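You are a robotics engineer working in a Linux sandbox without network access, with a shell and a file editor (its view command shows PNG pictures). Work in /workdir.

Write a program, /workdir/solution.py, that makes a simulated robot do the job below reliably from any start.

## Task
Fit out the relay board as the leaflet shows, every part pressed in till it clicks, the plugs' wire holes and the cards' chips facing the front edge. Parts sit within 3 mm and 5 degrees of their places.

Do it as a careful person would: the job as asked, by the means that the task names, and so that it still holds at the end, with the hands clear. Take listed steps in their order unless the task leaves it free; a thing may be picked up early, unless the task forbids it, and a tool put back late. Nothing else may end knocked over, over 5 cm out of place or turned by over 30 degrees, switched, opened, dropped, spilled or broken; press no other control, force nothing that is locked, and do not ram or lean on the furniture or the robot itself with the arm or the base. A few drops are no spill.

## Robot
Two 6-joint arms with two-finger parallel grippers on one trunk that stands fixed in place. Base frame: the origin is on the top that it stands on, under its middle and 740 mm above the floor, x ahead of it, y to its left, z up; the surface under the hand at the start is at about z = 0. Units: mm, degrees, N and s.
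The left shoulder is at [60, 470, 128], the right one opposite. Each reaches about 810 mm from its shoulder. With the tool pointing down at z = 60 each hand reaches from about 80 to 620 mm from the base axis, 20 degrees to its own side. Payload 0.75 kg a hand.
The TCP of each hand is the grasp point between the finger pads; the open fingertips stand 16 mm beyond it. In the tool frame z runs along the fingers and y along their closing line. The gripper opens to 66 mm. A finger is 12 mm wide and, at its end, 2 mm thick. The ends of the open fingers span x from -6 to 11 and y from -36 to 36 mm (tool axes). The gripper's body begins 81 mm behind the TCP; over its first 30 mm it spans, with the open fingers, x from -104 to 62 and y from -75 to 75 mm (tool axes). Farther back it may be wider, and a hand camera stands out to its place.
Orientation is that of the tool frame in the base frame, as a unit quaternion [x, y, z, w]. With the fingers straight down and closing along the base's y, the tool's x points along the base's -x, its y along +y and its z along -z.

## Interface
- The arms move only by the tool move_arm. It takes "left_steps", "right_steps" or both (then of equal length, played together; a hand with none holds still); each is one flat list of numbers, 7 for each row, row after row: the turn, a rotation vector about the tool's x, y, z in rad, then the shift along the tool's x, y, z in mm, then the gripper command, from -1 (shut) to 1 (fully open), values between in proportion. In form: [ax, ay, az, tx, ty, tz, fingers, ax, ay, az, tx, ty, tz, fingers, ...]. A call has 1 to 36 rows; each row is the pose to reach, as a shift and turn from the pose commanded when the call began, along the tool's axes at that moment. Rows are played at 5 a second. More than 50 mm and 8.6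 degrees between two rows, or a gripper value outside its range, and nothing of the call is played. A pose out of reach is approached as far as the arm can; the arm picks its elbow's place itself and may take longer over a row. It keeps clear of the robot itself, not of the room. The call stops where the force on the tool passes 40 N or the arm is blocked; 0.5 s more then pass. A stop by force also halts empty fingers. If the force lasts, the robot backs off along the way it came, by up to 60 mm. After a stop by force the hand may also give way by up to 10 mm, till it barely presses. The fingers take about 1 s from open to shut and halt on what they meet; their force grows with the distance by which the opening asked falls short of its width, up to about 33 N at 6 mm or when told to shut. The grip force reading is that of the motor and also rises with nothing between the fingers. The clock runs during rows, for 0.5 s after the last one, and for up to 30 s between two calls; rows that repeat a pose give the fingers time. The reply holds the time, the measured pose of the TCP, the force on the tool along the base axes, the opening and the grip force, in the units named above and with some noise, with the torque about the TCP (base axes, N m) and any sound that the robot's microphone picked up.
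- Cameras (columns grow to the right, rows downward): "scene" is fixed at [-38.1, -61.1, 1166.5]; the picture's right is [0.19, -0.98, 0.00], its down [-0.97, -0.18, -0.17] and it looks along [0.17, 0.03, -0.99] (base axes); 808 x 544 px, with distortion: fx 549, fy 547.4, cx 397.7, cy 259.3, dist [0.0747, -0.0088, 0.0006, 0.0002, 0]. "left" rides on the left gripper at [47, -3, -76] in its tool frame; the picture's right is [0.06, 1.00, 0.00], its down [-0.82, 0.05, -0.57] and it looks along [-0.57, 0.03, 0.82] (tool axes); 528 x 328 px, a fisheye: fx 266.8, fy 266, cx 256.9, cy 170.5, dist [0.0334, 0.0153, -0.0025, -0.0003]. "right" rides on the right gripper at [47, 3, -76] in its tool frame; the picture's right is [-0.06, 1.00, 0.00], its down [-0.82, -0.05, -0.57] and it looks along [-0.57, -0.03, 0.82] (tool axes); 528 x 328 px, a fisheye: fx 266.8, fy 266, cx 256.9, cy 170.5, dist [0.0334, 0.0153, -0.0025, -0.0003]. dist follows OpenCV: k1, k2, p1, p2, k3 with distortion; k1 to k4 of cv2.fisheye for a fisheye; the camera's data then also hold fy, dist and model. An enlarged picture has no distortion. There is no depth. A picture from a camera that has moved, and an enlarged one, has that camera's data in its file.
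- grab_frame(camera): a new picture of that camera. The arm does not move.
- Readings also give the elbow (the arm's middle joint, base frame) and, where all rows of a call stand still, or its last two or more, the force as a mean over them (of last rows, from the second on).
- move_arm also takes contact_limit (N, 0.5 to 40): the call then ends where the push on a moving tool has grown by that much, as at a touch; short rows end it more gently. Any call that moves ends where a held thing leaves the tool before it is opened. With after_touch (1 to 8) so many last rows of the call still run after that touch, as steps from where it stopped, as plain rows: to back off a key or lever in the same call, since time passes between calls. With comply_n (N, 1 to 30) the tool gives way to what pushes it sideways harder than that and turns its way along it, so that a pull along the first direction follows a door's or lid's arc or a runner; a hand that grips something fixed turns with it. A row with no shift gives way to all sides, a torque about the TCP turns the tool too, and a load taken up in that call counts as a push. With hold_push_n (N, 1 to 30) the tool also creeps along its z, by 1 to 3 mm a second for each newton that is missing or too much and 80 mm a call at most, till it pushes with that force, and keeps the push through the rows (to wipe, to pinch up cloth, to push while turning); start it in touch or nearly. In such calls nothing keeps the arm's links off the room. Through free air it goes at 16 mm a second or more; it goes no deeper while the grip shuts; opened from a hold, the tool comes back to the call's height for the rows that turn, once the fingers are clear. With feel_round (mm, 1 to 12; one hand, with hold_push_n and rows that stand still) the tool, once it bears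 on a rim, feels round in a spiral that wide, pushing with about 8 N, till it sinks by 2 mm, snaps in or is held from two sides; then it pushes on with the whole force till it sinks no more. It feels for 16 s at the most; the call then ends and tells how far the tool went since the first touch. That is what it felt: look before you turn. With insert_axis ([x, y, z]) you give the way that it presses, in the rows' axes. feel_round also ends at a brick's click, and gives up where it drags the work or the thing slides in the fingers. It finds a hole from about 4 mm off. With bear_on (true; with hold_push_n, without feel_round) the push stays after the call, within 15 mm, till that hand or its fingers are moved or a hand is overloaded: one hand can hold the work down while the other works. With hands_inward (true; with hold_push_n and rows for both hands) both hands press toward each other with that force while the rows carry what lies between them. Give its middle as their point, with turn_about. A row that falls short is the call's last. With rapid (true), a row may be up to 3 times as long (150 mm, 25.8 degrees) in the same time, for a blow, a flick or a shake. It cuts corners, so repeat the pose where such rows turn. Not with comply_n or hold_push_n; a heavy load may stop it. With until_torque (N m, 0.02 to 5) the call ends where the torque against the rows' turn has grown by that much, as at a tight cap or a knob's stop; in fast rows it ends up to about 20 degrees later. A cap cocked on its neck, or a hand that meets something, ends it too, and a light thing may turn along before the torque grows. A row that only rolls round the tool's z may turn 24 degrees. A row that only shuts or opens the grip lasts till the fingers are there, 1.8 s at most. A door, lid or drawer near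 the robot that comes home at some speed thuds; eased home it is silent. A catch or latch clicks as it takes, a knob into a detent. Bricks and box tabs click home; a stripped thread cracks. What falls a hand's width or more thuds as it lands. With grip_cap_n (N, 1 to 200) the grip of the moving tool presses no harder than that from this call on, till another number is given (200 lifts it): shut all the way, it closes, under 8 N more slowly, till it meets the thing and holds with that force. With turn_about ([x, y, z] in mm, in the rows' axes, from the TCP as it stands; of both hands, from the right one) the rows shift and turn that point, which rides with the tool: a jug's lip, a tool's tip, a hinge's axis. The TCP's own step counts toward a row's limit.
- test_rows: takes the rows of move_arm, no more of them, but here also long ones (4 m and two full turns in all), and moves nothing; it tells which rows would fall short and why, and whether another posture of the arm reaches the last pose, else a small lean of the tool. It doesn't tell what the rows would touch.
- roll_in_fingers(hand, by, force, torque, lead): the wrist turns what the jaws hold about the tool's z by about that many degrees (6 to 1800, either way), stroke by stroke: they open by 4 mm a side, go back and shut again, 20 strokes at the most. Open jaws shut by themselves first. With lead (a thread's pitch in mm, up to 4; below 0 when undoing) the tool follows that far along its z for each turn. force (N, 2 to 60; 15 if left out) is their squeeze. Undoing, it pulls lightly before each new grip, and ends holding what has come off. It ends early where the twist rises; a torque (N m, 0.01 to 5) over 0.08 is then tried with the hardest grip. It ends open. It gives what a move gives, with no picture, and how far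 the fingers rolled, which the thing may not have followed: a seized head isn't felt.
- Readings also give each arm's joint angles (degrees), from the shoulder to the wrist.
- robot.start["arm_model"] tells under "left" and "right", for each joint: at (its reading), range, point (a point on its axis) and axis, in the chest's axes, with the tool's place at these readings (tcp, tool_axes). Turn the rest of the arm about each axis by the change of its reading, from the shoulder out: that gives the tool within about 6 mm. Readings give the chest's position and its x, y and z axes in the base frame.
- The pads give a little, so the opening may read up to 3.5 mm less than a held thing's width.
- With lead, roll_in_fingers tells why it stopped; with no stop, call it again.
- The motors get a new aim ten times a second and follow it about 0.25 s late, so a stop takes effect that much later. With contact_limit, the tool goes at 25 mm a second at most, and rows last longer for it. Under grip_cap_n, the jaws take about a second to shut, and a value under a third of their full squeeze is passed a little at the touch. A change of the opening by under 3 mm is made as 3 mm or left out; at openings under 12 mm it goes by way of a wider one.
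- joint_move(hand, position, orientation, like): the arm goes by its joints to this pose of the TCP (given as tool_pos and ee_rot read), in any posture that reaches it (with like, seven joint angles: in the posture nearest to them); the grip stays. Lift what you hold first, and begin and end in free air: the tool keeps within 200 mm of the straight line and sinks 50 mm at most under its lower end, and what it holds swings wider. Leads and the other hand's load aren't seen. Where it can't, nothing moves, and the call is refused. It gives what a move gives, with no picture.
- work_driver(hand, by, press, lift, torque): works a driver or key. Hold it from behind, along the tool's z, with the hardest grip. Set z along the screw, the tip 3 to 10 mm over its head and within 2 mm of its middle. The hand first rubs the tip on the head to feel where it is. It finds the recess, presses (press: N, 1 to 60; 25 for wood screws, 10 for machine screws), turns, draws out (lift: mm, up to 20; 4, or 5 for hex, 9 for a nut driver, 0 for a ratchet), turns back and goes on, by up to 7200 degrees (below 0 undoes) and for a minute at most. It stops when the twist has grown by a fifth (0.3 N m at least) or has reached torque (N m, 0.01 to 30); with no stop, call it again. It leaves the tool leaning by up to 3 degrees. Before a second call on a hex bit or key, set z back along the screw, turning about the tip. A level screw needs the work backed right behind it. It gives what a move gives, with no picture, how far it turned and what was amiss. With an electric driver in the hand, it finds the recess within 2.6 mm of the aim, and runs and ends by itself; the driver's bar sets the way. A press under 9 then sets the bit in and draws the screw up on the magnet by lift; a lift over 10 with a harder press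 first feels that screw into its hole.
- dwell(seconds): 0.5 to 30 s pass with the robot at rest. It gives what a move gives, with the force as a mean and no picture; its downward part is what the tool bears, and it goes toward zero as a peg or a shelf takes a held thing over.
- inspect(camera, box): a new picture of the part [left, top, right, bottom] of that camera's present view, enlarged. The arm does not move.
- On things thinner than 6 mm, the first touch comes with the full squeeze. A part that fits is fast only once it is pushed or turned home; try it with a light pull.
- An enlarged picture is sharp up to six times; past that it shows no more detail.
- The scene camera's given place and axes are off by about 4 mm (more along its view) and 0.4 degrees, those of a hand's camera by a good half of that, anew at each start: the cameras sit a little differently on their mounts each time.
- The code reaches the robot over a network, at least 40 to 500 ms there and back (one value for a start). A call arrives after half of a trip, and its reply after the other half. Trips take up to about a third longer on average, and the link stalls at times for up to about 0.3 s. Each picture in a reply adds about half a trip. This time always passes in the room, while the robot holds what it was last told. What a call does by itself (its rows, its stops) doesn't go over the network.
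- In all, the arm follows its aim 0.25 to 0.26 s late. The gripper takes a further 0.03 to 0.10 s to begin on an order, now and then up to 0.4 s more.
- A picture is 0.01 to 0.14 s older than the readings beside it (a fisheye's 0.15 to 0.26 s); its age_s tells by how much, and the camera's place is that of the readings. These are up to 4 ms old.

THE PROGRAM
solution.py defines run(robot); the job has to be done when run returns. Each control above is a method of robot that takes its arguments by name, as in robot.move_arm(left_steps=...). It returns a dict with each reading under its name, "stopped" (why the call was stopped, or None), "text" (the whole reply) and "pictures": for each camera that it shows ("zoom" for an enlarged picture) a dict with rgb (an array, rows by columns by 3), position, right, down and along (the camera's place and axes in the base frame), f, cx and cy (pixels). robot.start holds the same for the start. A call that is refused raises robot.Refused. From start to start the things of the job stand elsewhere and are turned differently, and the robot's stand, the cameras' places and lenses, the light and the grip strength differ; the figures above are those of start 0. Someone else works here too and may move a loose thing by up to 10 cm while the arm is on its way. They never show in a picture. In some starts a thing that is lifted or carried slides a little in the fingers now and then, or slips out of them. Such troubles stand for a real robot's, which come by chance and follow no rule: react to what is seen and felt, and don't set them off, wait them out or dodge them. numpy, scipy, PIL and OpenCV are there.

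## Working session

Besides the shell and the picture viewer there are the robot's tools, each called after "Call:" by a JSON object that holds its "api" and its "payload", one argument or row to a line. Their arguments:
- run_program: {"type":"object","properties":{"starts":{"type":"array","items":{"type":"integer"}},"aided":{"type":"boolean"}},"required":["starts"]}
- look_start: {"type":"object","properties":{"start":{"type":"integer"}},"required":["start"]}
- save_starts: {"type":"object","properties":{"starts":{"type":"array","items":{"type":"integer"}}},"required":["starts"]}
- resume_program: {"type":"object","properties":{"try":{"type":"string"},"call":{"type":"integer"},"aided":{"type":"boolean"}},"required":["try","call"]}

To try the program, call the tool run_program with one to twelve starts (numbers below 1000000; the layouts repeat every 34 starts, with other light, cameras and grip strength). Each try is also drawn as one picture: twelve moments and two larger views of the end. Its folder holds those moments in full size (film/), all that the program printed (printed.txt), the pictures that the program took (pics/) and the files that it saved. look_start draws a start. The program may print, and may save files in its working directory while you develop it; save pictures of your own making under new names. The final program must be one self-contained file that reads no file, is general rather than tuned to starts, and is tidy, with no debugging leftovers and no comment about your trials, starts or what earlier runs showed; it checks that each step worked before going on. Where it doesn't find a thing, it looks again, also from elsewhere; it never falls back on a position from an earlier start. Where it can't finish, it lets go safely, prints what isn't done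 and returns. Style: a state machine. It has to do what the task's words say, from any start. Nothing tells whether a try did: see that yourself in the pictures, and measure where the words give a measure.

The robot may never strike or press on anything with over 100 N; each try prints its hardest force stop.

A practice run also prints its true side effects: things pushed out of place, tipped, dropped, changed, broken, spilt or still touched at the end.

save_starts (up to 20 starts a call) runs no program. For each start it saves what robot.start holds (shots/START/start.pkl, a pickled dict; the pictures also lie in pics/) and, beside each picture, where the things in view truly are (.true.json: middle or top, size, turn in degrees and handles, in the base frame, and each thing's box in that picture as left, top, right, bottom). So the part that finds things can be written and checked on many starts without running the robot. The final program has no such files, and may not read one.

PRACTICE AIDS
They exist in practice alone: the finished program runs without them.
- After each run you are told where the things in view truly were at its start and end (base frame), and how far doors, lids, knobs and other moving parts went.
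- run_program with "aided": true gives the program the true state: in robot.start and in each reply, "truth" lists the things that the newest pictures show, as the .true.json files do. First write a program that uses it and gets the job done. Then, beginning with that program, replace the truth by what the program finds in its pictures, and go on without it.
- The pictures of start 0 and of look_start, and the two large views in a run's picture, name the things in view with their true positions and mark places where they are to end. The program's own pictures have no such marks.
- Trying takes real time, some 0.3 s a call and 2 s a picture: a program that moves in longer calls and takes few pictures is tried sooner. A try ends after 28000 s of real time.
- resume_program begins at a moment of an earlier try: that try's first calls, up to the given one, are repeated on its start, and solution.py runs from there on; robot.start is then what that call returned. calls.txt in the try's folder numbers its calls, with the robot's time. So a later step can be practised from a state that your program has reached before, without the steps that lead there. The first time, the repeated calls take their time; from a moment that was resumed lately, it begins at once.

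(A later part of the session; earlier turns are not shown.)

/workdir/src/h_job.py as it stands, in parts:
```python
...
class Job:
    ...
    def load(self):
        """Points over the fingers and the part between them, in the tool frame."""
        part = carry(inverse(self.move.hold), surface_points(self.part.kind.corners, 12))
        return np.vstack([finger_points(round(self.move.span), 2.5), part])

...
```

```bash
cd /workdir; cat src/f_room.py src/g_plan.py
```

```text
# ---------------------------------------------------------------- what stands in the way

LEAFLET_WIDTH, LEAFLET_LENGTH = 424.0, 325.0
TALLEST_PART = 46.0


def leaflet_points(pose, us, ws):
    """Points of the leaning sheet, u to the left along its foot and w up its slope."""
    u, w = np.meshgrid(us, ws)
    return carry(pose, np.dstack([w * 0.5, u, w * 0.866]))


def find_leaflet(view):
    """The pose of the leaflet's foot, found by its two rows of green pictures, and how well they match."""
    us, ws = np.arange(-440.0, 441, 5), np.arange(0.0, 235, 5)
    u, w = np.meshgrid(us[abs(us) <= 230], ws)
    model = np.zeros(u.shape, np.float32)
    for row, inks in ((68, (0.5, 0.5, 0.8, 1.0)), (196, (1.0, 0.6, 0.6, 0.7))):
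        for column, ink in zip((154, 52, -50, -152), inks):
            model[(abs(u - column) < 36) & (abs(w - row) < 20)] = ink
    model = cv2.GaussianBlur(model, (0, 0), 1.0)
    best = (None, -1.0)
    for x, yaw in itertools.product(range(370, 620, 7), range(-15, 16, 3)):
        points = leaflet_points(shift(x) @ turn_z(yaw), us, ws)
        features = tint(view.resample(points))
        green = features[..., 1] - features[..., 0]
        green = (green - np.median(green)).clip(0, 0.15) * view.shows(points)
        scores = cv2.matchTemplate(green, model, cv2.TM_CCOEFF_NORMED)[0]
        if scores.max() > best[1]:
            best = (shift(x) @ turn_z(yaw) @ shift(y=us[scores.argmax()] + 230), scores.max())
    return best


def surface_points(corners, spacing):
    """Points all over the box round these corners."""
    low, high = corners.min(0), corners.max(0)
    axes = [np.linspace(a, b, int((b - a) / spacing) + 2) for a, b in zip(low, high)]
    points = np.array(list(itertools.product(*axes)))
    return points[((points == low) | (points == high)).any(1)]


BODY_POINTS = np.vstack([surface_points(corners, 14) for corners in HAND_BODY[:3]] + [surface_points(HAND_BODY[3], 28)])


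@functools.lru_cache(None)
def finger_points(opening, margin):
    return np.vstack(fingers(opening, margin, (0, 5, 10, 16, 23, 31, 40, 50, 60, 70), (-1, -0.35, 0.35, 1), (0, 0.5, 1)))


class Room:
    """A map of the height of everything on the table."""
    CELL, XS, YS = 2.0, (-200, 800), (-850, 850)

    def __init__(self, heights=None):
        self.heights = np.zeros((500, 850), np.float32) if heights is None else heights.copy()
        self.widened = {}

    def cells(self, points):
        return (points[..., :2] - (self.XS[0], self.YS[0])) / self.CELL

    def add(self, corners):
        """Stands a prism on the table, as wide and as high as these corners."""
        ring = cv2.convexHull(np.rint(self.cells(corners)[:, ::-1] * 8).astype(np.int32))
        mask = cv2.fillConvexPoly(np.zeros(self.heights.shape, np.uint8), ring, 1, shift=3) > 0
        self.heights[mask] = np.maximum(self.heights[mask], corners[:, 2].max())
        self.widened = {}

    def at(self, chart, points):
        rows, columns = np.moveaxis(np.rint(self.cells(points)).astype(int), -1, 0)
        return chart[rows.clip(0, 499), columns.clip(0, 849)]

    def over(self, points, radius=0):
        """How far the lowest of the points lies above all that stands within a radius of it."""
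        if radius not in self.widened:
            size = 2 * int(radius / self.CELL) + 1
            self.widened[radius] = cv2.dilate(self.heights, cv2.getStructuringElement(cv2.MORPH_ELLIPSE, (size, size)))
        return (points[..., 2] - self.at(self.widened[radius], points)).min()

    def free(self, tool, points):
        """Whether the hand's body and these points of the hand have air enough to travel through this pose."""
        return self.over(carry(tool, points), 14) >= 10 and self.over(carry(tool, BODY_POINTS), 14) >= 10

    def grip_gap(self, tool, span):
        """How far each finger may stand off a part this wide as the hand goes in or out, or None."""
        poses = (tool, tool @ shift(z=-20), tool @ shift(z=-45), shift(z=20) @ tool)
        for gap, margin in ((6.0, 2.5), (4.0, 1.5), (2.5, 0.5)):
            points = finger_points(round(min(span + 2 * gap, FULL_OPENING)), margin)
            if all(self.over(carry(pose, points)) > -2 for pose in poses):
                return gap if all(self.over(carry(pose, BODY_POINTS), 8) >= 5 for pose in poses) else None
        return None

    def route(self, arm, start, goal, points):
        """A clear way between two postures, as low as may be, or None."""
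        ends = [arm.true_pose(q) for q in (start, goal)]
        for height, swing in itertools.product((0, 110, 140, 190, 250, 310), (False, True)):
            stops = [start, arm.raised(start, height), arm.raised(goal, height), goal]
            if stops[1] is None or stops[2] is None:
                continue
            if swing:
                stops.insert(2, arm.raised((stops[1] + stops[2]) / 2, height, reach=(230, 330)))
                if stops[2] is None:
                    continue
            pairs = [(a, b) for a, b in zip(stops, stops[1:]) if a is not b]
            legs = [arm.line(a, b, 25) for a, b in pairs]
            if None in legs:
                continue
            poses = (arm.true_pose(q) for leg in legs for q in leg)
            if all(self.free(pose, points) or any(near(pose, end) for end in ends) for pose in poses):
                legs = [arm.line(a, b) for a, b in pairs]
                if None not in legs:
                    return sum(legs, [])
        return None


def near(pose, end):
    """Whether a pose is that of a route's end, or no more than a rise from it."""
    return gap(pose, end) < 12 and pose[2, 3] > end[2, 3] - 1 and np.abs(pose - end)[:3, :3].max() < 0.06


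def column(x, y, radius, height, sides=16):
    return np.array([(x + radius * math.cos(a), y + radius * math.sin(a), z)
                     for a in (np.arange(sides) + 0.5) * 2 * math.pi / sides for z in (0, height)])


ROBOT_BODY = [column(-10, 0, 28, 900), column(0, 0, 50, 55), column(0, 0, 34, 105)] + [
    corners for y in (470, -470) for corners in (column(60, y, 109, 13, 8), column(60, y, 74, 105), column(60, y, 55, 200),
                                                 box((-145, -20), (y - 53, y + 53), (0, 115)))]


class Survey:
    """What a wide picture shows of the table: spots where parts may lie, and tall things behind them."""
    CELL = 1.5

    def __init__(self, view, hidden, beyond):
        for corners in hidden:
            view.paint(view.blind, corners, 1)
        self.eye = view.pose[:3, 3]
        (x, y), radius = self.eye[:2], 1.4 * self.eye[2]
        grid = level_grid((max(x - radius, -40), min(x + radius, 680)), (max(y - radius, -700), min(y + radius, 700)),
                          11.0, self.CELL)
        shown = view.shows(grid) & (np.hypot(grid[..., 0] - x, grid[..., 1] - y) < radius)
        rgb = view.resample(grid) * shown[..., None]
        shade_of = shades(rgb)
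        self.spots = []
        for shade in set(SHADE.values()):
            if shade == PLAIN:
                mask = lettering(rgb, 2.0, 0.25) & (cv2.erode(shown.astype(np.uint8), np.ones((7, 7))) > 0)
                mask &= cv2.blur((shade_of > PLAIN).astype(np.float32), (15, 15)) < 0.15
            else:
                mask = (shade_of == shade) & shown
            for cells in patches(mask, 3):
                area, length = len(cells) * self.CELL ** 2, np.ptp(cells, axis=0).max() * self.CELL
                if (300 if shade == DARK else 70) < area < 4000 and length < 95:
                    self.spots.append((shade, grid[tuple(cells.T)].mean(0, float), self.eye))
        level = cv2.blur(rgb.mean(2), (5, 5))
        table = np.percentile(level[shown], 60) if shown.any() else 0
        dark = ((level < 0.7 * table) & shown & (grid[..., 0] > beyond)).astype(np.uint8)
        dark = cv2.morphologyEx(dark, cv2.MORPH_OPEN, np.ones((31, 31)), borderValue=0)
        self.tall = [grid[tuple(cells[::7].T)] * [1, 1, 0] + [0, 0, 130] for cells in patches(dark, 1)]
# ---------------------------------------------------------------- planning

STAND_OFF, LIFT = 76.0, 62.0
STEEPEST = math.cos(math.radians(58))
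SMALL_TILTS, LARGE_TILTS = (0, -8, 8, -16, 16, -24, 24), (-55, -51, -42, -33, 31, 36, 39)


@dataclass
class Move:
    """Which arm takes a part, by which hold (the tool's pose in the part's frame), and where it puts it."""
    arm: Arm
    hold: np.ndarray
    span: float
    cost: float
    target: np.ndarray = None
    inserts: bool = False


def holds(part, tilts):
    """The holds on a resting part: closing along each of its level axes, tilted about that axis."""
    kind, body = part.kind, carry(part.pose, part.kind.body)
    lying_card = kind.lean != 90 and not part.upright
    centre = carry(part.pose, UP * 18) if lying_card else (body.min(0) + body.max(0)) / 2
    if not lying_card:
        centre[:2] = carry(part.pose, (kind.body.min(0) + kind.body.max(0)) / 2)[:2]
    top = centre[2] + 1 if lying_card else body[:, 2].max()
    for axis, span in enumerate(np.ptp(kind.body, axis=0)):
        if abs(part.pose[2, axis]) > 0.05 or axis not in kind.grips:
            continue
        for turn, tilt in itertools.product((-90, 90), tilts):
            slant = math.radians(tilt)
            tip = max(top - kind.bite, 0.3 if lying_card else 2.0) + 5.6 * abs(math.sin(slant))
            middle = (top + tip) / 2
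            tool = facing((*centre[:2], middle), heading(part.pose[:, axis]) + turn, tilt, (tip - middle) / math.cos(slant))
            yield inverse(part.pose) @ tool @ shift(*-FINGERTIP), span, abs(tilt) / 12 + 0.5 * (axis != 1)


def suits(hold, rest):
    """Whether a part in this hold can be put on a bare table in this rest."""
    tool = rest @ hold
    return tool[2, 2] < -STEEPEST and abs(tool[2, 1]) < 0.12 and carry(tool, BODY_POINTS)[:, 2].min() > 8


class Planner:
    """Finds the next move that brings a part nearer to its socket."""

    def __init__(self, arms, room, part, seat, rng):
        self.arms, self.room, self.part, self.rng = arms, room, part, rng
        kind = part.kind
        self.fits = []
        for hold, span, cost in holds(Part(kind, kind.rests[0]), SMALL_TILTS):
            cost += 8 * (kind.shade == DARK and abs(hold[0, 1]) > 0.5)
            for arm, target in itertools.product(arms, [seat] + [seat @ turn_z(180)] * (not kind.keyed)):
                effort = self.effort(arm, target @ hold, span)
                if effort is not None:
                    self.fits.append(Move(arm, hold, span, cost + 2 * effort, target, True))
        self.fits.sort(key=lambda move: move.cost)

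    def effort(self, arm, tool, span):
        """How awkward it is to grip or let go at this pose, or None where it cannot be done."""
        q = arm.solve(tool, 5)
        finger_gap = None if q is None else self.room.grip_gap(tool, span)
        if finger_gap is None:
            return None
        for away, opening in ((shift(z=LIFT) @ tool, round(span)), (tool @ shift(z=-STAND_OFF), FULL_OPENING)):
            if (arm.solve(away, 4) is None or self.room.over(carry(away, finger_points(opening, 2.5))) < 3
                    or self.room.over(carry(away, BODY_POINTS), 8) < 5):
                return None
        cramped = np.maximum(20 - np.minimum(q - JOINT_RANGE[:, 0], JOINT_RANGE[:, 1] - q), 0).sum() / 15
        close = np.clip(18 - self.room.over(carry(tool, BODY_POINTS), 16), 0, 20) / 4
        return cramped + close + max(50 - q[2], 0) / 10 + (6 - finger_gap) * 1.5

    def insertion(self, part):
        """The best move from this pose straight into the socket, or None."""
        best = None
        for move in self.fits if part.upright else ():
            if best is not None and move.cost >= best.cost:
                break
            effort = self.effort(move.arm, part.pose @ move.hold, move.span)
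            if effort is not None and (best is None or move.cost + effort < best.cost):
                best = replace(move, cost=move.cost + effort)
        return best

    def pickups(self, part, tilts):
        for (hold, span, cost), arm in itertools.product(holds(part, tilts), self.arms):
            effort = self.effort(arm, part.pose @ hold, span)
            if effort is not None:
                yield Move(arm, hold, span, cost + effort)

    def righting(self, part):
        """A hold by which a lying part could be stood up from this pose, or None."""
        steep = [move for move in self.pickups(part, LARGE_TILTS) if suits(move.hold, part.kind.rests[0])]
        return min(steep, key=lambda move: move.cost, default=None)

    def spots(self, arm, onward):
        """Free places that the arm can reach, and one of the onward arms too; the handiest first."""
        grid = level_grid((60, 440), (-480, 481), 0, 20).reshape(-1, 3).astype(float)
        space = self.room.CELL * cv2.distanceTransform((self.room.heights == 0).astype(np.uint8), cv2.DIST_L2, 3)
        space = self.room.at(space, grid)
        reaches = [np.min([np.linalg.norm((grid - a.shoulder[:3, 3])[:, :2], axis=1) for a in arms], 0)
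                   for arms in ([arm], onward)]
        cost = (np.maximum(75 - space, 0) / 20 + np.linalg.norm(grid - self.part.middle, axis=1) / 250
                + sum(np.maximum(abs(reach - 350) - 110, 0) / 50 for reach in reaches) + self.rng.random(len(grid)))
        usable = (space > np.linalg.norm(self.part.kind.size[:2]) / 2 + 8) & (np.max(reaches, 0) < 690)
        return grid[usable][np.argsort(cost[usable])][:70]

    def staging(self, pickups, rests, onward, then):
        """The best of the pickups that sets the part down in one of these rests where then finds a next move."""
        found = []
        for arm in self.arms:
            ways = [(move, rest) for move in pickups for rest in rests if move.arm is arm and suits(move.hold, rest)]
            ways = sorted(ways, key=lambda way: way[0].cost)[:10]
            for rank, spot in enumerate(self.spots(arm, onward) if ways else ()):
                if len(found) >= 12:
                    break
                for yaw, (move, rest) in itertools.product(np.arange(0, 360, 30) + 30 * self.rng.random(), ways):
                    target = shift(*spot) @ turn_z(yaw) @ rest
                    effort = self.effort(arm, target @ move.hold, move.span)
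                    following = None if effort is None else then(Part(self.part.kind, target))
                    if following is not None:
                        found.append(replace(move, cost=move.cost + effort + following.cost + rank / 20, target=target))
        return min(found, key=lambda move: move.cost, default=None)

    def carry_on(self, pickups):
        """The best place to put the part down, for these ways of picking it up."""
        rests, inserters = self.part.kind.rests, list({move.arm for move in self.fits}) or self.arms

        def any_pickup(part):
            return next(self.pickups(part, (0,)), None)

        return (self.staging(pickups, rests[:1], inserters, self.insertion)
                or (None if self.part.upright else self.staging(pickups, rests[:1], self.arms, any_pickup)
                    or self.staging(pickups, rests[1:], self.arms, self.righting))
                or self.staging(pickups, rests, self.arms, any_pickup))

    def next_move(self):
        return self.insertion(self.part) or self.carry_on(list(self.pickups(self.part, SMALL_TILTS + LARGE_TILTS)))
```

```bash
cd /workdir; cat src/h_job.py; cat dev/build.py dev/rec.py dev/exp.py dev/lg.sh
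```

```text
# ---------------------------------------------------------------- the job

CALIBRATION_VIEWS = ((0, 0, 0, 190), (55, 5, 10, 150), (-55, 5, -10, 150), (0, -25, 0, 130), (0, 25, 0, 170),
                     (100, 10, 0, 190), (-25, -10, 22, 230), (25, 0, -22, 120), (-100, 15, 0, 150))
SURVEY_VIEWS = ((500, 400, 0, -20), (470, 200, 0, -15), (370, 230, 0, 0), (270, 230, 0, 10), (160, 130, 0, 10),
                (60, 190, -20, 15), (130, 260, -90, 10), (230, 480, 0, 10), (360, 480, 0, 5), (170, 640, 45, 10))
OPEN_HAND = finger_points(66, 2.5)


class Job:
    """The state machine: each state does its step, checks it and names the next state."""

    def __init__(self, robot):
        self.robot = robot
        self.arms = [Arm(robot, name) for name in ("left", "right")]
        self.rng = np.random.default_rng(0)
        self.board = self.leaflet = None
        self.furniture = Room()
        self.loose, self.mounted = [], {}
        self.tries = collections.Counter()
        self.parked = set()
        self.socket = self.part = self.move = None
        self.held = False

    def run(self):
        state = self.locate
        while state is not None:
            note('STATE', state.__name__)
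            try:
                state = state()
            except Stopped as trouble:
                note('STOPPED', trouble)
                state = self.recover

    # ------------------------------------------------------------ moving about

    def room(self, without=None):
        room = Room(self.furniture.heights)
        for part in self.loose + list(self.mounted.values()):
            if part is not without:
                room.add(part.corners)
        return room

    def airspace(self):
        """The room as if the tallest part might stand anywhere."""
        room = self.room(self.part if self.held else None)
        np.maximum(room.heights, TALLEST_PART, out=room.heights)
        return room

    def way(self, arm, pose, points=OPEN_HAND):
        goal = arm.solve(pose)
        return None if goal is None else self.airspace().route(arm, arm.aim, goal, points)

    def travel(self, arm, path, opening=None):
        """Takes a path through the air, once the other arm is out of the way."""
        if path is None:
            raise Stopped("no clear way")
        for other in self.arms:
            if other is not arm:
                self.park(other)
        self.parked.discard(arm)
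        arm.glide(path, opening)

    def park(self, arm):
        if arm not in self.parked:
            path = self.way(arm, facing((260, 480 * arm.side, 230), 0, 0))
            if path is None:
                raise Stopped("no clear way")
            arm.glide(path, FULL_OPENING)
            self.parked.add(arm)

    def visit(self, arm, poses):
        """Takes the open hand to the first of these poses that it can get to; gives that pose or None."""
        room = self.airspace()
        for pose in poses:
            if arm.solve(pose) is not None and room.free(pose, OPEN_HAND):
                path = self.way(arm, pose)
                if path is not None:
                    self.travel(arm, path, FULL_OPENING)
                    return pose
        return None

    # ------------------------------------------------------------ the board

    def furnish(self, tall_things=()):
        """Maps what stands fixed: the robot, the board, the leaflet and other tall things."""
        self.furniture = room = Room()
        for corners in ROBOT_BODY + list(tall_things):
            room.add(corners)
        for corners in [*HOLDER, *BENCH_BOUNDS, *(socket.housing().corners for socket in SOCKETS)]:
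            room.add(carry(self.board, corners))
        for w in np.arange(0, LEAFLET_LENGTH, 12):
            room.add(carry(self.leaflet, box((w * 0.5 - 4, 250), LEAFLET_WIDTH + 16, (0, (w + 12) * 0.866))))

    def locate(self):
        """Finds the board and the leaflet roughly, from the scene camera."""
        for arm in self.arms:
            arm.anchor()
            self.park(arm)
        for _ in range(3):
            picture = self.robot.grab_frame(camera="scene")["pictures"]["scene"]
            view = View(picture, given_pose(picture))
            (self.board, board_match), (self.leaflet, leaflet_match) = find_board(view), find_leaflet(view)
            note('board', self.board[:2, 3], board_match, 'leaflet', self.leaflet[:2, 3], leaflet_match)
            if board_match > 0.4 and leaflet_match > 0.3:
                self.furnish()
                return self.calibrate
        return self.finish

    def calibrate(self):
        """Learns each arm's errors from pictures of its fingertips and of the board."""
        sights, rough = [], self.board
        for arm in self.arms:
            view = arm.look((257, 150), 125)
            tips = measure_fingertips(view, arm.width)
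            for yaw, tilt, roll, back in CALIBRATION_VIEWS:
                turn = turn_z(yaw - 30 * arm.side) @ turn_x(roll) @ facing((0, 0, 0), 0, tilt, back) @ shift(25)
                places = (carry(self.board, (-25, y * arm.side, 0)) for y in (30, 55, 80, 105))
                if self.visit(arm, (shift(*place) @ turn for place in places)) is None:
                    continue
                guess = self.board if arm.errors.any() else find_board(arm.look())[0]
                close = arm.look((257, 125), 125)
                edges = measure_board(close, guess)
                if edges is not None:
                    sights += [(arm, close, edges, False)] + [(arm, view, tips, True)] * 3 * (tips is not None)
                    tips = None
                    self.board, residual = calibrate(self.arms, self.board, sights)
                    note(arm.name, len(edges.points), f'{residual:.2f}', self.board[:2, 3], arm.errors)
            if sum(sight[0] is arm and not sight[3] for sight in sights) < 4:
                self.tries["calibrate"] += 1
                return self.calibrate if self.tries["calibrate"] < 3 else self.finish
        self.leaflet = self.board @ inverse(rough) @ self.leaflet
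        self.furnish()
        dump(kind='board', board=self.board, leaflet=self.leaflet)  # note
        return self.take_stock

    # ------------------------------------------------------------ finding parts

    def missing(self):
        wanted = collections.Counter(socket.takes for socket in SOCKETS if socket.name not in self.mounted)
        return [KINDS[name] for name in wanted - collections.Counter(part.kind.name for part in self.loose)]

    def survey(self, arm, place, yaw, tilt):
        """A wide look at the table round a place, or None where the arm cannot get there."""
        poses = (facing(place, yaw + turn, tilt + lean, back) @ shift(-10)
                 for lean in (0, -15, 15, -30) for turn in (0, 40, -40, 90, -90) for back in (230, 170))
        if self.visit(arm, poses) is None:
            return None
        hidden = [carry(self.board, box(220, 334, (-BOARD_TOP, 12))),
                  leaflet_points(self.leaflet, (-218, 218), (-4, LEAFLET_LENGTH)).reshape(-1, 3)]
        hidden += [part.corners for part in self.mounted.values()] + ROBOT_BODY[1:]
        return Survey(arm.look(), hidden, self.board[0, 3] + 140)

    def follow_up(self, surveys, dismissed):
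        """Examines the spots of these surveys that no known part accounts for, the plainest to see first."""
        spots = [spot for survey in surveys for spot in survey.spots]
        spots.sort(key=lambda spot: (spot[0] <= DARK) * 1000 + np.linalg.norm((spot[1] - spot[2])[:2]))
        for shade, place, eye in spots:
            ray = (place - eye) / np.linalg.norm(place - eye)
            known = [part.middle for part in self.loose] + dismissed
            explained = any(np.linalg.norm(np.cross(point - eye, ray)) < 23 for point in known)
            on_bench = (np.abs(carry(inverse(self.board), place)[:2]) < WORK_AREA).all()
            if on_bench and not explained and any(SHADE[solid.colour] == shade for kind in self.missing() for solid in kind.solids):
                if self.examine(place) is None:
                    dismissed.append(place)

    def take_stock(self):
        """Surveys each side of the table and examines what lies there."""
        tall_things, dismissed = [], []
        jitter = 35 * min(self.tries["stock"], 2)
        for arm in self.arms[::-1]:
            surveys = []
            for x, y, yaw, tilt in SURVEY_VIEWS if self.missing() else ():
                place = np.array([x, y * arm.side, 0]) + jitter * self.rng.uniform(-1, 1, 3) * [1, 1, 0]
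                place[1] = np.clip(place[1], self.board[1, 3] - 560, self.board[1, 3] + 560)
                survey = self.survey(arm, place, yaw * arm.side + jitter * self.rng.uniform(-1, 1), tilt)
                if survey is not None:
                    surveys.append(survey)
            if not self.tries["stock"]:
                tall_things += [thing for survey in surveys for thing in survey.tall]
                self.furnish(tall_things)
            self.follow_up(surveys, dismissed)
        self.tries["stock"] += 1
        note('missing', [k.name for k in self.missing()])
        return self.take_stock if self.missing() and self.tries["stock"] < 2 else self.choose

    def viewpoints(self, arm, place, part, taken):
        """Poses from which to see a part, unlike those taken: its ends if it lies, else its corners."""
        outward = heading(place - arm.shoulder[:3, 3])
        if part is None:
            angles = [(turn + outward, tilt) for tilt in (-15, 8) for turn in (0, 60, -60, 120, -120, 180)]
        else:
            axis = heading(part.pose[:, 0 if abs(part.pose[2, 2]) > 0.9 else 2])
            turns = (40, 140, -40, -140) if abs(part.pose[2, 2]) > 0.9 else (18, -162, -25, 155, 50, -130, -50, 130)
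            angles = [(axis + turn, tilt) for tilt in (-24, -10) for turn in turns]
            angles += [(outward + turn, 10) for turn in (0, 90, -90)]
        angles += [(outward + turn, tilt) for tilt in (-30, -42) for turn in (0, 35, -35)]
        for yaw, tilt in angles:
            for back in (95, 130):
                pose = facing(place, yaw, tilt, back)
                eye = carry(pose, arm.mount[:3, 3])
                if all(np.linalg.norm(eye - other) > 55 for other in taken):
                    yield pose

    def examine(self, place):
        """Looks at a place from several sides till it is sure what lies there; keeps and gives that part."""
        arms = sorted(self.arms, key=lambda arm: np.linalg.norm(place - arm.shoulder[:3, 3]) + 80 * (arm in self.parked))
        best, best_rating, readings, taken, blanks = None, 0.0, [], [], 0
        while len(taken) < 7 and blanks < 3:
            arm = next((arm for arm in arms if self.visit(arm, self.viewpoints(arm, place, best, taken)) is not None), None)
            if arm is None:
                break
            view = arm.look_at(box(64, 64, 44) + place, 0)
            taken.append(view.pose[:3, 3])
            readings = Reader(view, place).read(self.missing(), [part for part in readings[:3] if part.cover > 0.6])
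            rating = rate(readings)
            note('read', place, f'{rating:.2f}', [(p.kind.name, int(p.score), round(p.fit, 2), round(p.cover, 2)) for p in readings[:2]])
            blanks += rating < 0.1 and best is None
            if rating > max(best_rating, 0.1):
                best, best_rating, place = readings[0], rating, readings[0].middle
            if rating >= 1:
                break
        if best_rating < 0.4:
            return None
        best.fresh = True
        self.loose = [part for part in self.loose if np.linalg.norm(part.middle - best.middle) > 12] + [best]
        note('found', best.kind.name, best.middle, best.pose[:3, 2], heading(best.pose[:, 1]))
        return best

    def search(self):
        """The part is not where it was thought to be: looks at that place, then round it."""
        place = self.part.middle * [1, 1, 0] + [0, 0, 12]
        self.loose = [part for part in self.loose if part is not self.part]
        kind, dismissed = self.part.kind, []
        arm = min(self.arms, key=lambda arm: np.linalg.norm(place - arm.shoulder[:3, 3]))
        for offset in ((0, 0), (90, 0), (-90, 0), (0, 130), (0, -130)):
            survey = self.survey(arm, place + [*offset, 0], 0, 5)
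            if survey is not None:
                self.follow_up([survey], dismissed)
            if kind not in self.missing():
                break
        return self.choose

    # ------------------------------------------------------------ one part at a time

    def choose(self):
        """Takes the next empty socket in the leaflet's order and plans the next move for it."""
        todo = [socket for socket in SOCKETS if socket.name not in self.mounted and self.tries[socket.name] < 12]
        todo = only(todo, self.tries)  # note
        if not todo:
            return self.finish
        self.socket = todo[0]
        self.tries[self.socket.name] += 1
        seat = self.board @ self.socket.seat()
        parts = sorted((part for part in self.loose if part.kind.name == self.socket.takes),
                       key=lambda part: (not part.upright, gap(part.pose, seat)))
        if not parts:
            self.tries[self.socket.name] += 4
            return self.take_stock
        for self.part in parts:
            self.move = Planner(self.arms, self.room(self.part), self.part, seat, self.rng).next_move()
            if self.move is not None:
                note('PLAN', self.socket.name, self.part.kind.name, self.move.arm.name, self.move.inserts, f'{self.move.cost:.1f}', self.part.middle, self.move.target[:3, 3], 'tilt', [round(math.degrees(math.acos(min(1, -(p @ self.move.hold)[2, 2])))) for p in (self.part.pose, self.move.target)], self.move.span)
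                return self.approach
        self.tries[self.socket.name] += 4
        return self.choose

    def approach(self):
        """Stands off the part and checks where it is."""
        part, move, arm = self.part, self.move, self.move.arm
        self.travel(arm, self.way(arm, part.pose @ move.hold @ shift(z=-STAND_OFF)), FULL_OPENING)
        readings = Reader(arm.look_at(part.corners, 14), part.middle).read([part.kind], [part])
        same = next((reading for reading in readings if reading.like(part)), None)
        note('pre', [(p.like(part), int(p.score), round(p.fit, 2), round(p.cover, 2)) for p in readings[:3]], same and same.middle - part.middle)
        if same is not None and same.fit > 0.5 and same.score > readings[0].score - 25:
            moved = np.linalg.norm(same.middle - part.middle)
            part.pose = same.pose @ turn_z(180 * (same.pose[:3, 1] @ part.pose[:3, 1] < 0))
            return self.grasp if moved < 5 else self.choose
        if part.fresh and part.doubted:
            return self.grasp
        self.loose.remove(part)
        found = self.examine(part.middle)
        if found is None:
            return self.search
        found.doubted = found.like(part) and np.linalg.norm(found.middle - part.middle) < 3
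        return self.choose

    def grasp(self):
        """Goes in along the fingers, shuts them and lifts the part."""
        part, move, arm = self.part, self.move, self.move.arm
        tool = part.pose @ move.hold
        part.fresh = False
        arm.glide(arm.straight(tool @ shift(z=-48), 7), self.loose_grip(tool))
        arm.play(arm.straight(tool, 7) + [arm.solve(tool, 0)] * 2)
        note('at grasp', carry(tool, FINGERTIP) - carry(arm.pose, FINGERTIP), arm.push)
        arm.play([arm.aim] * 3, 0)
        note('width', arm.width, move.span, arm.reply[arm.name + '_grip_force'])
        if not self.holding():
            raise Stopped("the fingers did not meet the part")
        self.held = True
        move.hold = squeezed(part.kind, inverse(part.pose) @ arm.pose)
        arm.glide(arm.straight(shift(z=12) @ tool, 6) + arm.line(arm.solve(shift(z=12) @ tool, 0), arm.solve(shift(z=LIFT) @ tool, 0), 25))
        self.check_hold()
        return self.insert if move.inserts else self.set_down

    def loose_grip(self, tool):
        """The opening at which the fingers pass both the part and its neighbours."""
        return self.move.span + 2 * (self.room(self.part).grip_gap(tool, self.move.span) or 2.5)

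    def holding(self):
        return -4.5 < self.move.arm.width - self.move.span < 2.5

    def check_hold(self):
        """Measures how the part sits in the fingers; tells whether it could."""
        kind, move, arm = self.part.kind, self.move, self.move.arm
        if not self.holding():
            raise Stopped("the part is no longer in the fingers")
        view = arm.look_at(carry(arm.pose @ inverse(move.hold), kind.corners), 14)
        dump(kind='hold', name=kind.name, hold=move.hold, n=view.n)  # note
        hold, fit = measure_hold(view, kind, move.hold)
        note('hold', kind.name, f'{fit:.2f}', step_of(inverse(hold) @ move.hold @ shift(*FINGERTIP))[:3] - FINGERTIP, step_of(inverse(hold) @ move.hold)[3:])
        if fit > 0.5:
            move.hold = hold
        return fit > 0.5

    def load(self):
        """Points over the fingers and the part between them, in the tool frame."""
        part = carry(inverse(self.move.hold), surface_points(self.part.kind.corners, 12))
        return np.vstack([finger_points(round(self.move.span), 2.5), part])

    def let_go(self):
        """Opens the fingers a little and draws them back along their length."""
        arm = self.move.arm
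        arm.play([arm.aim] * 2, self.loose_grip(arm.pose))
        self.held = False
        tool = arm.true_pose(arm.aim)
        arm.play(arm.straight(tool @ shift(z=-30), 8))
        arm.play(arm.straight(tool @ shift(z=-STAND_OFF), 16))

    def set_down(self):
        """Puts the part on the table, where it can be taken by a better hold or by the other hand."""
        part, move, arm = self.part, self.move, self.move.arm
        self.travel(arm, self.way(arm, shift(z=LIFT) @ move.target @ move.hold, self.load()))
        self.check_hold()
        tool = shift(z=0.2) @ move.target @ move.hold
        arm.glide(arm.straight(shift(z=22) @ tool, 10))
        arm.play(arm.straight(tool, 5) + [arm.solve(tool, 0)] * 3)
        part.pose = arm.pose @ inverse(move.hold)
        note('set', step_of(inverse(move.target) @ part.pose), arm.push)
        part.pose = shift(*(part.middle - carry(move.target, part.kind.middle)) * [1, 1, 0]) @ move.target
        self.let_go()
        return self.choose

    def insert(self):
        """Brings the part's foot just over its socket."""
        move, arm, socket = self.move, self.move.arm, self.socket
        depth = socket.size[2] - socket.floor
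        self.travel(arm, self.way(arm, shift(z=max(depth + 40, LIFT - 8)) @ move.target @ move.hold, self.load()))
        self.check_hold()
        arm.look((257, 125), 125)  # note
        note('hover', self.offset())
        arm.glide(arm.straight(shift(z=depth + 16) @ move.target @ move.hold, 10))
        note('hover', self.offset())
        return self.press

    def offset(self):
        """Where the part in the fingers is, from its target."""
        return step_of(inverse(self.move.target) @ self.move.arm.pose @ inverse(self.move.hold))

    def press(self):
        """Lowers the part into its socket and pushes till it clicks."""
        move, arm, socket = self.move, self.move.arm, self.socket
        seated = move.target @ move.hold
        depth = socket.size[2] - socket.floor
        path = arm.straight(shift(z=depth - 3) @ seated, 4)
        heard = arm.play(path + path[-1:])
        note('press rim', self.offset(), arm.reply[arm.name + '_contact_force'], arm.width)
        for feel in (3, 3, 5, 3):
            if "snap" in heard:
                break
            heard = arm.bear_down(28, feel if self.offset()[2] > 2.8 else None)
            note('press', feel, self.offset(), arm.reply[arm.name + '_contact_force'], arm.width)
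        if "snap" not in heard and self.offset()[2] < 2.8:  # note
            for beyond in (20, 26, 32, 38):  # note
                heard = arm.play(arm.straight(shift(z=-beyond) @ seated, 4))  # note
                note('press more', self.offset(), arm.reply[arm.name + '_contact_force'], arm.width)
                if "snap" in heard or arm.push > 33:  # note
                    break  # note
            arm.play(arm.straight(shift(z=self.offset()[2]) @ seated, 6))  # note
        if "snap" not in heard and self.offset()[2] > 2.8:
            raise Stopped("the part did not go into its socket")
        self.loose.remove(self.part)
        self.part.pose = move.target
        self.mounted[socket.name] = self.part
        note('MOUNTED', socket.name, "snap" in heard)
        self.let_go()
        note('before anchor', arm.joints_for(arm.command) - arm.joints, arm.drag)
        arm.anchor()
        note('after anchor', arm.joints_for(arm.command) - arm.joints)
        arm.play([arm.aim] * 2, FULL_OPENING)  # note
        arm.look_at(self.part.corners, 25)  # note
        return self.choose

    # ------------------------------------------------------------ trouble and the end

    def recover(self):
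        """Gets the hand clear after a stop; puts down what it still holds, or looks for what it lost."""
        self.tries["recover"] += 1
        if self.tries["recover"] > 25:
            return None
        for arm in self.arms:
            if arm not in self.parked:
                if self.move is not None and arm is self.move.arm and not (self.held and self.holding()):
                    arm.play([arm.aim], arm.width + 8)
                goal = arm.raised(arm.aim, arm.pose[2, 3] + 60 * (arm.pose[2, 3] < 130))
                if goal is not None:
                    arm.glide(arm.line(arm.aim, goal, 10) or [arm.aim])
        if self.move is None:
            return self.take_stock if self.tries["stock"] or all(a.errors.any() for a in self.arms) else self.locate
        if self.held and self.holding():
            self.check_hold()
            self.part.pose = self.move.arm.pose @ inverse(self.move.hold)
            planner = Planner(self.arms, self.room(self.part), self.part, self.board @ self.socket.seat(), self.rng)
            move = planner.carry_on([replace(self.move, inserts=False)])
            if move is None:
                return None
            self.move = move
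            return self.set_down
        if self.held:
            self.held, self.part.pose = False, self.move.arm.pose @ inverse(self.move.hold)
        return self.search if self.part in self.loose else self.choose

    def finish(self):
        for arm in self.arms:
            self.park(arm)
        return None


def run(robot):
    robot = Rec(robot)  # note
    job = Job(robot)
    job.run()
    left = [socket.name for socket in SOCKETS if socket.name not in job.mounted]
    print("Not fitted: " + ", ".join(left) if left else "All parts are in.")
    print('cpu', round(time.process_time()), 'clock', _state['clock'], 'calls', _state['n'])  # note
import glob,sys
def core(upto='z'):
    return '\n\n'.join(open(f).read() for f in sorted(glob.glob('/workdir/src/*.py')) if f.split('/')[-1][0]<=upto)
if __name__=='__main__':
    t=core()
    for f in sys.argv[1:]: t+='\n\n'+open(f).read()
    open('/workdir/solution.py','w').write(t)
# ---- development recorder
import pickle, time, os, traceback
_out=open('rec.pkl','wb');_log=open('log.txt','w');_state=dict(n=0,clock=0,tag='')
def dump(**k): pickle.dump(k,_out);_out.flush()
def note(*a):
    with np.printoptions(precision=2,suppress=True,linewidth=250): print(f"[{_state['n']} {_state['clock']:.0f}]",*a,file=_log,flush=True)
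def _pack(r):
    r=dict(r)
    if r.get('pictures'): r['pictures']={k:dict(p,rgb=cv2.imencode('.png',p['rgb'],[cv2.IMWRITE_PNG_COMPRESSION,1])[1]) for k,p in r['pictures'].items()}
    return r
class Rec:
    def __init__(s,robot): s._r=robot;s.start=robot.start;s.Refused=robot.Refused;dump(kind='start',r=_pack(robot.start))
    def __getattr__(s,name):
        def call(**k):
            _state['n']+=1
            try: r=getattr(s._r,name)(**k)
            except s.Refused as e: note('REFUSED',name,e);dump(kind='refused',name=name,k=k,text=str(e));raise
            _state['clock']=r.get('clock',_state['clock']);_state['truth']=r.get('truth',_state.get('truth'))
            dump(kind='call',name=name,k=k,r=_pack(r),n=_state['n'])
            odd=[l for l in r.get('text','').split('\n') if l and not l.startswith(('clock','left_','right_','chest','left joints','right joints'))]
            odd=[l for l in odd if not l.startswith('stops so far')]
            if name in('move_arm','joint_move') and odd: note('TEXT',' | '.join(odd)[:500])
            return r
        return call
_look=Arm.look
def look(s,*a,**k):
    v=_look(s,*a,**k);v.n=_state['n']
    dump(kind='view',h=s.name,pose=v.pose,tool=v.tool,q=v.joints,width=s.width,errors=s.errors,n=v.n,tag=_state['tag']);return v
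Arm.look=look
_play=Arm.play
def play(s,path,*a,**k):
    try: return _play(s,path,*a,**k)
    finally: dump(kind='play',h=s.name,path=np.array(path),cmd=s.joints_for(s.command),q=s.joints,drag=s.drag,lags=s.lags.copy(),pose=s.pose,n=_state['n'],tag=_state['tag'],F=s.reply[s.name+'_contact_force'],M=s.reply[s.name+'_moment'])
Arm.play=play
_start=int(os.getcwd().split('start')[-1]) if 'start' in os.getcwd() else 0
SUBSETS={}
def only(todo,tries): return [s for s in todo if s.name in SUBSETS[_start].split() and tries[s.name]<5] if _start in SUBSETS else todo
SUBSETS={0:'Q1 Q2 DC-DC',3:'Q1 Q2 DC-DC',1:'K1 K2 K3 K4',4:'CONTROL NETWORK F1 F4',17:'CONTROL NETWORK K2 K3',5:'X1 X2 X3 X4',10:'X1 X2 X3 X4',23:'X1 X2 X3 X4'}
#!/bin/bash
sed 's/np.float64//g; s/np\.True_/T/g; s/np\.False_/F/g; s/  */ /g; s/\[ /[/g' /workdir/runs/$1/log.txt
```

```bash
cd /workdir; cat dev/probe.py; cat dev/lib.py | head -80; python -c "
import pickle
P=pickle.load(open('runs/011_start0/probe.pkl','rb'))
print(len(P))
import collections
for p in P[:6]: print(p[0],p[1],p[2],p[3],len(p[4]),p[5][:700]);print()
"
```

```text
def run(robot):
    robot=Rec(robot);arm=Arm(robot,'left');arm.anchor();out=[]
    for az in (-80,-30):
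      for z in (5,60,130):
        for rel in range(-180,180,45):
          for tilt in (-52,-24,0,24,38):
            if az==-30 and (z!=5 or tilt not in (0,24,-24)):continue
            P=[facing((60+r*math.cos(math.radians(az)),470+r*math.sin(math.radians(az)),z),az+rel,tilt)@shift(z=-16) for r in np.arange(290,85,-7)]
            Q=[arm.solve(p,1) for p in P];Q=list(itertools.takewhile(lambda q:q is not None,itertools.dropwhile(lambda q:q is None,Q)))
            if not Q:continue
            top=arm.raised(Q[0],300)
            if top is None:top=Q[0]
            path=[arm.aim+(top-arm.aim)*k/5 for k in range(1,6)]+Q
            rows=[float(v) for q in path for s in [step_of(inverse(arm.command)@arm.forward(q))] for v in (*np.radians(s[3:]),*s[:3],-0.3)]
            try:t=robot.test_rows(left_steps=rows)['text']
            except robot.Refused as e:t='REFUSED '+str(e)
            out.append((az,z,rel,tilt,np.array(path),t))
    pickle.dump(out,open('probe.pkl','wb'));print(len(out))
import sys,pickle,json,time,os,glob
sys.path.insert(0,'/workdir/dev')
import build
note=lambda *a:None
_t=build.core();open('/workdir/tmp/core.py','w').write(_t)
exec(compile(_t,'/workdir/tmp/core.py','exec'))
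from PIL import Image
np.set_printoptions(suppress=True,linewidth=220,precision=2)
def tile(ims,n):
    h=max(i.shape[0] for i in ims);w=max(i.shape[1] for i in ims)
    o=np.zeros((h*((len(ims)+n-1)//n),w*n,3),np.uint8)
    for k,i in enumerate(ims):
        if i.ndim==2:i=np.dstack([i]*3)
        o[k//n*h:k//n*h+i.shape[0],k%n*w:k%n*w+i.shape[1]]=i
    return o
def save(im,f='/workdir/tmp/a.png'): Image.fromarray(np.ascontiguousarray(im).astype(np.uint8)).save(f)
def small(im,w): return cv2.resize(im,(w,int(w*im.shape[0]/im.shape[1])),interpolation=cv2.INTER_AREA)
def gam(im,g=.7): return (255*(im/255.)**g).astype(np.uint8)
def put(im,t,y=12,c=(255,255,0)): cv2.putText(im,str(t),(2,y),0,.4,c,1);return im
def wire(im,view,solids,pose,c=(255,0,255)):
    for s in solids:
        u=view.project(carry(pose,s.corners));cv2.polylines(im,[cv2.convexHull((u*8).astype(np.int32))],True,c,1,cv2.LINE_AA,3)
    return im
class Fake:
    def __init__(s,start): s.start=start
def start_of(s): return pickle.load(open(f'/workdir/shots/{s}/start.pkl','rb'))
def records(d):
    f=open(f'/workdir/runs/{d}/rec.pkl','rb')
    while True:
        try: yield pickle.load(f)
        except (EOFError,pickle.UnpicklingError): return
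def unpack(r):
    r=dict(r)
    if r.get('pictures'): r['pictures']={k:dict(p,rgb=cv2.imdecode(p['rgb'],1)) for k,p in r['pictures'].items()}
    return r
def views(d,want=lambda e:True):
    for e in records(d):
        if e['kind']=='call':last=e
        if e['kind']=='view' and want(e):
            r=unpack(last['r']);p=list(r['pictures'].values())[0]
            v=View(p,e['pose'],[carry(e['tool'],f) for f in fingers(e['width'],2.)])
            v.tool,v.joints,v.tag,v.n,v.h,v.truth,v.width=e['tool'],e['q'],e['tag'],e['n'],e['h'],r.get('truth'),e['width'];yield v
def plot(series,title='',size=(330,240),xl=None,yl=None,line=False):
    W,H=size;im=np.full((H,W,3),255,np.uint8);X=np.concatenate([s[0] for s in series]);Y=np.concatenate([s[1] for s in series])
    xl=xl or (X.min()-1e-6,X.max()+1e-6);yl=yl or (Y.min()-1e-6,Y.max()+1e-6)
    f=lambda x,y:(int(30+(x-xl[0])/(xl[1]-xl[0])*(W-35)),int(H-15-(y-yl[0])/(yl[1]-yl[0])*(H-30)))
    for lim,ax in((xl,0),(yl,1)):
        st=10**math.floor(math.log10((lim[1]-lim[0])/2));st*=1 if (lim[1]-lim[0])/st<8 else 2 if (lim[1]-lim[0])/st<14 else 5
        for t in np.arange(math.ceil(lim[0]/st),lim[1]/st)*st:
            a,b=(f(t,yl[0]),f(t,yl[1])) if ax==0 else (f(xl[0],t),f(xl[1],t));cv2.line(im,a,b,(120,)*3 if abs(t)<1e-9 else (220,)*3)
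            cv2.putText(im,f'{t:.4g}',(a[0]-8,H-3) if ax==0 else (0,a[1]+3),0,.33,(0,0,0))
    for (x,y),c in zip(series,[(200,0,0),(0,0,220),(0,150,0),(200,120,0),(150,0,150),(0,150,150)]*5):
        P=[f(a,b) for a,b in zip(x,y)]
        if line:cv2.polylines(im,[np.array(P,np.int32)],False,c)
        for p in P:cv2.circle(im,p,1 if line else 2,c,-1)
    cv2.putText(im,title,(35,11),0,.42,(0,0,0));return im
125
-80 5 -135 -52 24 left hand would fall short: row 5, 6, 7, 8, 9, 10, 11, 12, 13, 14, 15, 16, 17, 18, 19, 20, 21, 22, 23, 24 (row 5: joint 6 at its end (1 is at the shoulder); short by 8.0 mm and 30.0 degrees; another posture of the arm reaches the last pose)

-80 5 -135 -24 35 left hand would fall short: row 5, 6, 7, 8, 9, 10, 11, 12, 13, 14, 15, 16, 17, 18, 19, 20, 21, 22, 23, 24, 25, 26, 27, 28, 29, 30, 31, 32, 33, 34, 35 (row 5: joint 6 at its end (1 is at the shoulder); short by 7.0 mm and 44.0 degrees; no clear posture reaches the last pose from here)

-80 5 -135 0 35 left hand would fall short: row 5, 6, 7, 8, 9, 10, 11, 12, 13, 14, 15, 16, 17, 18, 19, 20, 21, 22, 23, 24, 25, 26, 27, 28, 29, 30, 31, 32, 33, 34, 35 (row 5: joint 6 at its end (1 is at the shoulder); short by 8.0 mm and 48.0 degrees; no clear posture reaches the last pose from here)

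-80 5 -135 24 32 left hand would fall short: row 5, 6, 7, 8, 9, 10, 11, 12, 13, 14, 15, 16, 17, 18, 19, 20, 21, 22, 23, 24, 25, 26, 27, 28, 29, 30, 31, 32 (row 5: joint 6 at its end (1 is at the shoulder); short by 10.0 mm and 53.0 degrees; no clear posture reaches the last pose from here)

-80 5 -135 38 28 left hand would fall short: row 5, 6, 7, 8, 9, 10, 11, 12, 13, 14, 15, 16, 17, 18, 19, 20, 21, 22, 23, 24, 25, 26, 27, 28 (row 5: joint 6 at its end (1 is at the shoulder); short by 10.0 mm and 56.0 degrees; no clear posture reaches the last pose from here)

-80 5 -90 -52 32 left hand would fall short: row 23, 24, 25, 26, 27, 28, 29, 30, 31, 32 (row 23: the arm would meet the robot's body; short by 4.0 mm and 0.0 degrees; no clear posture reaches the last pose from here)
```

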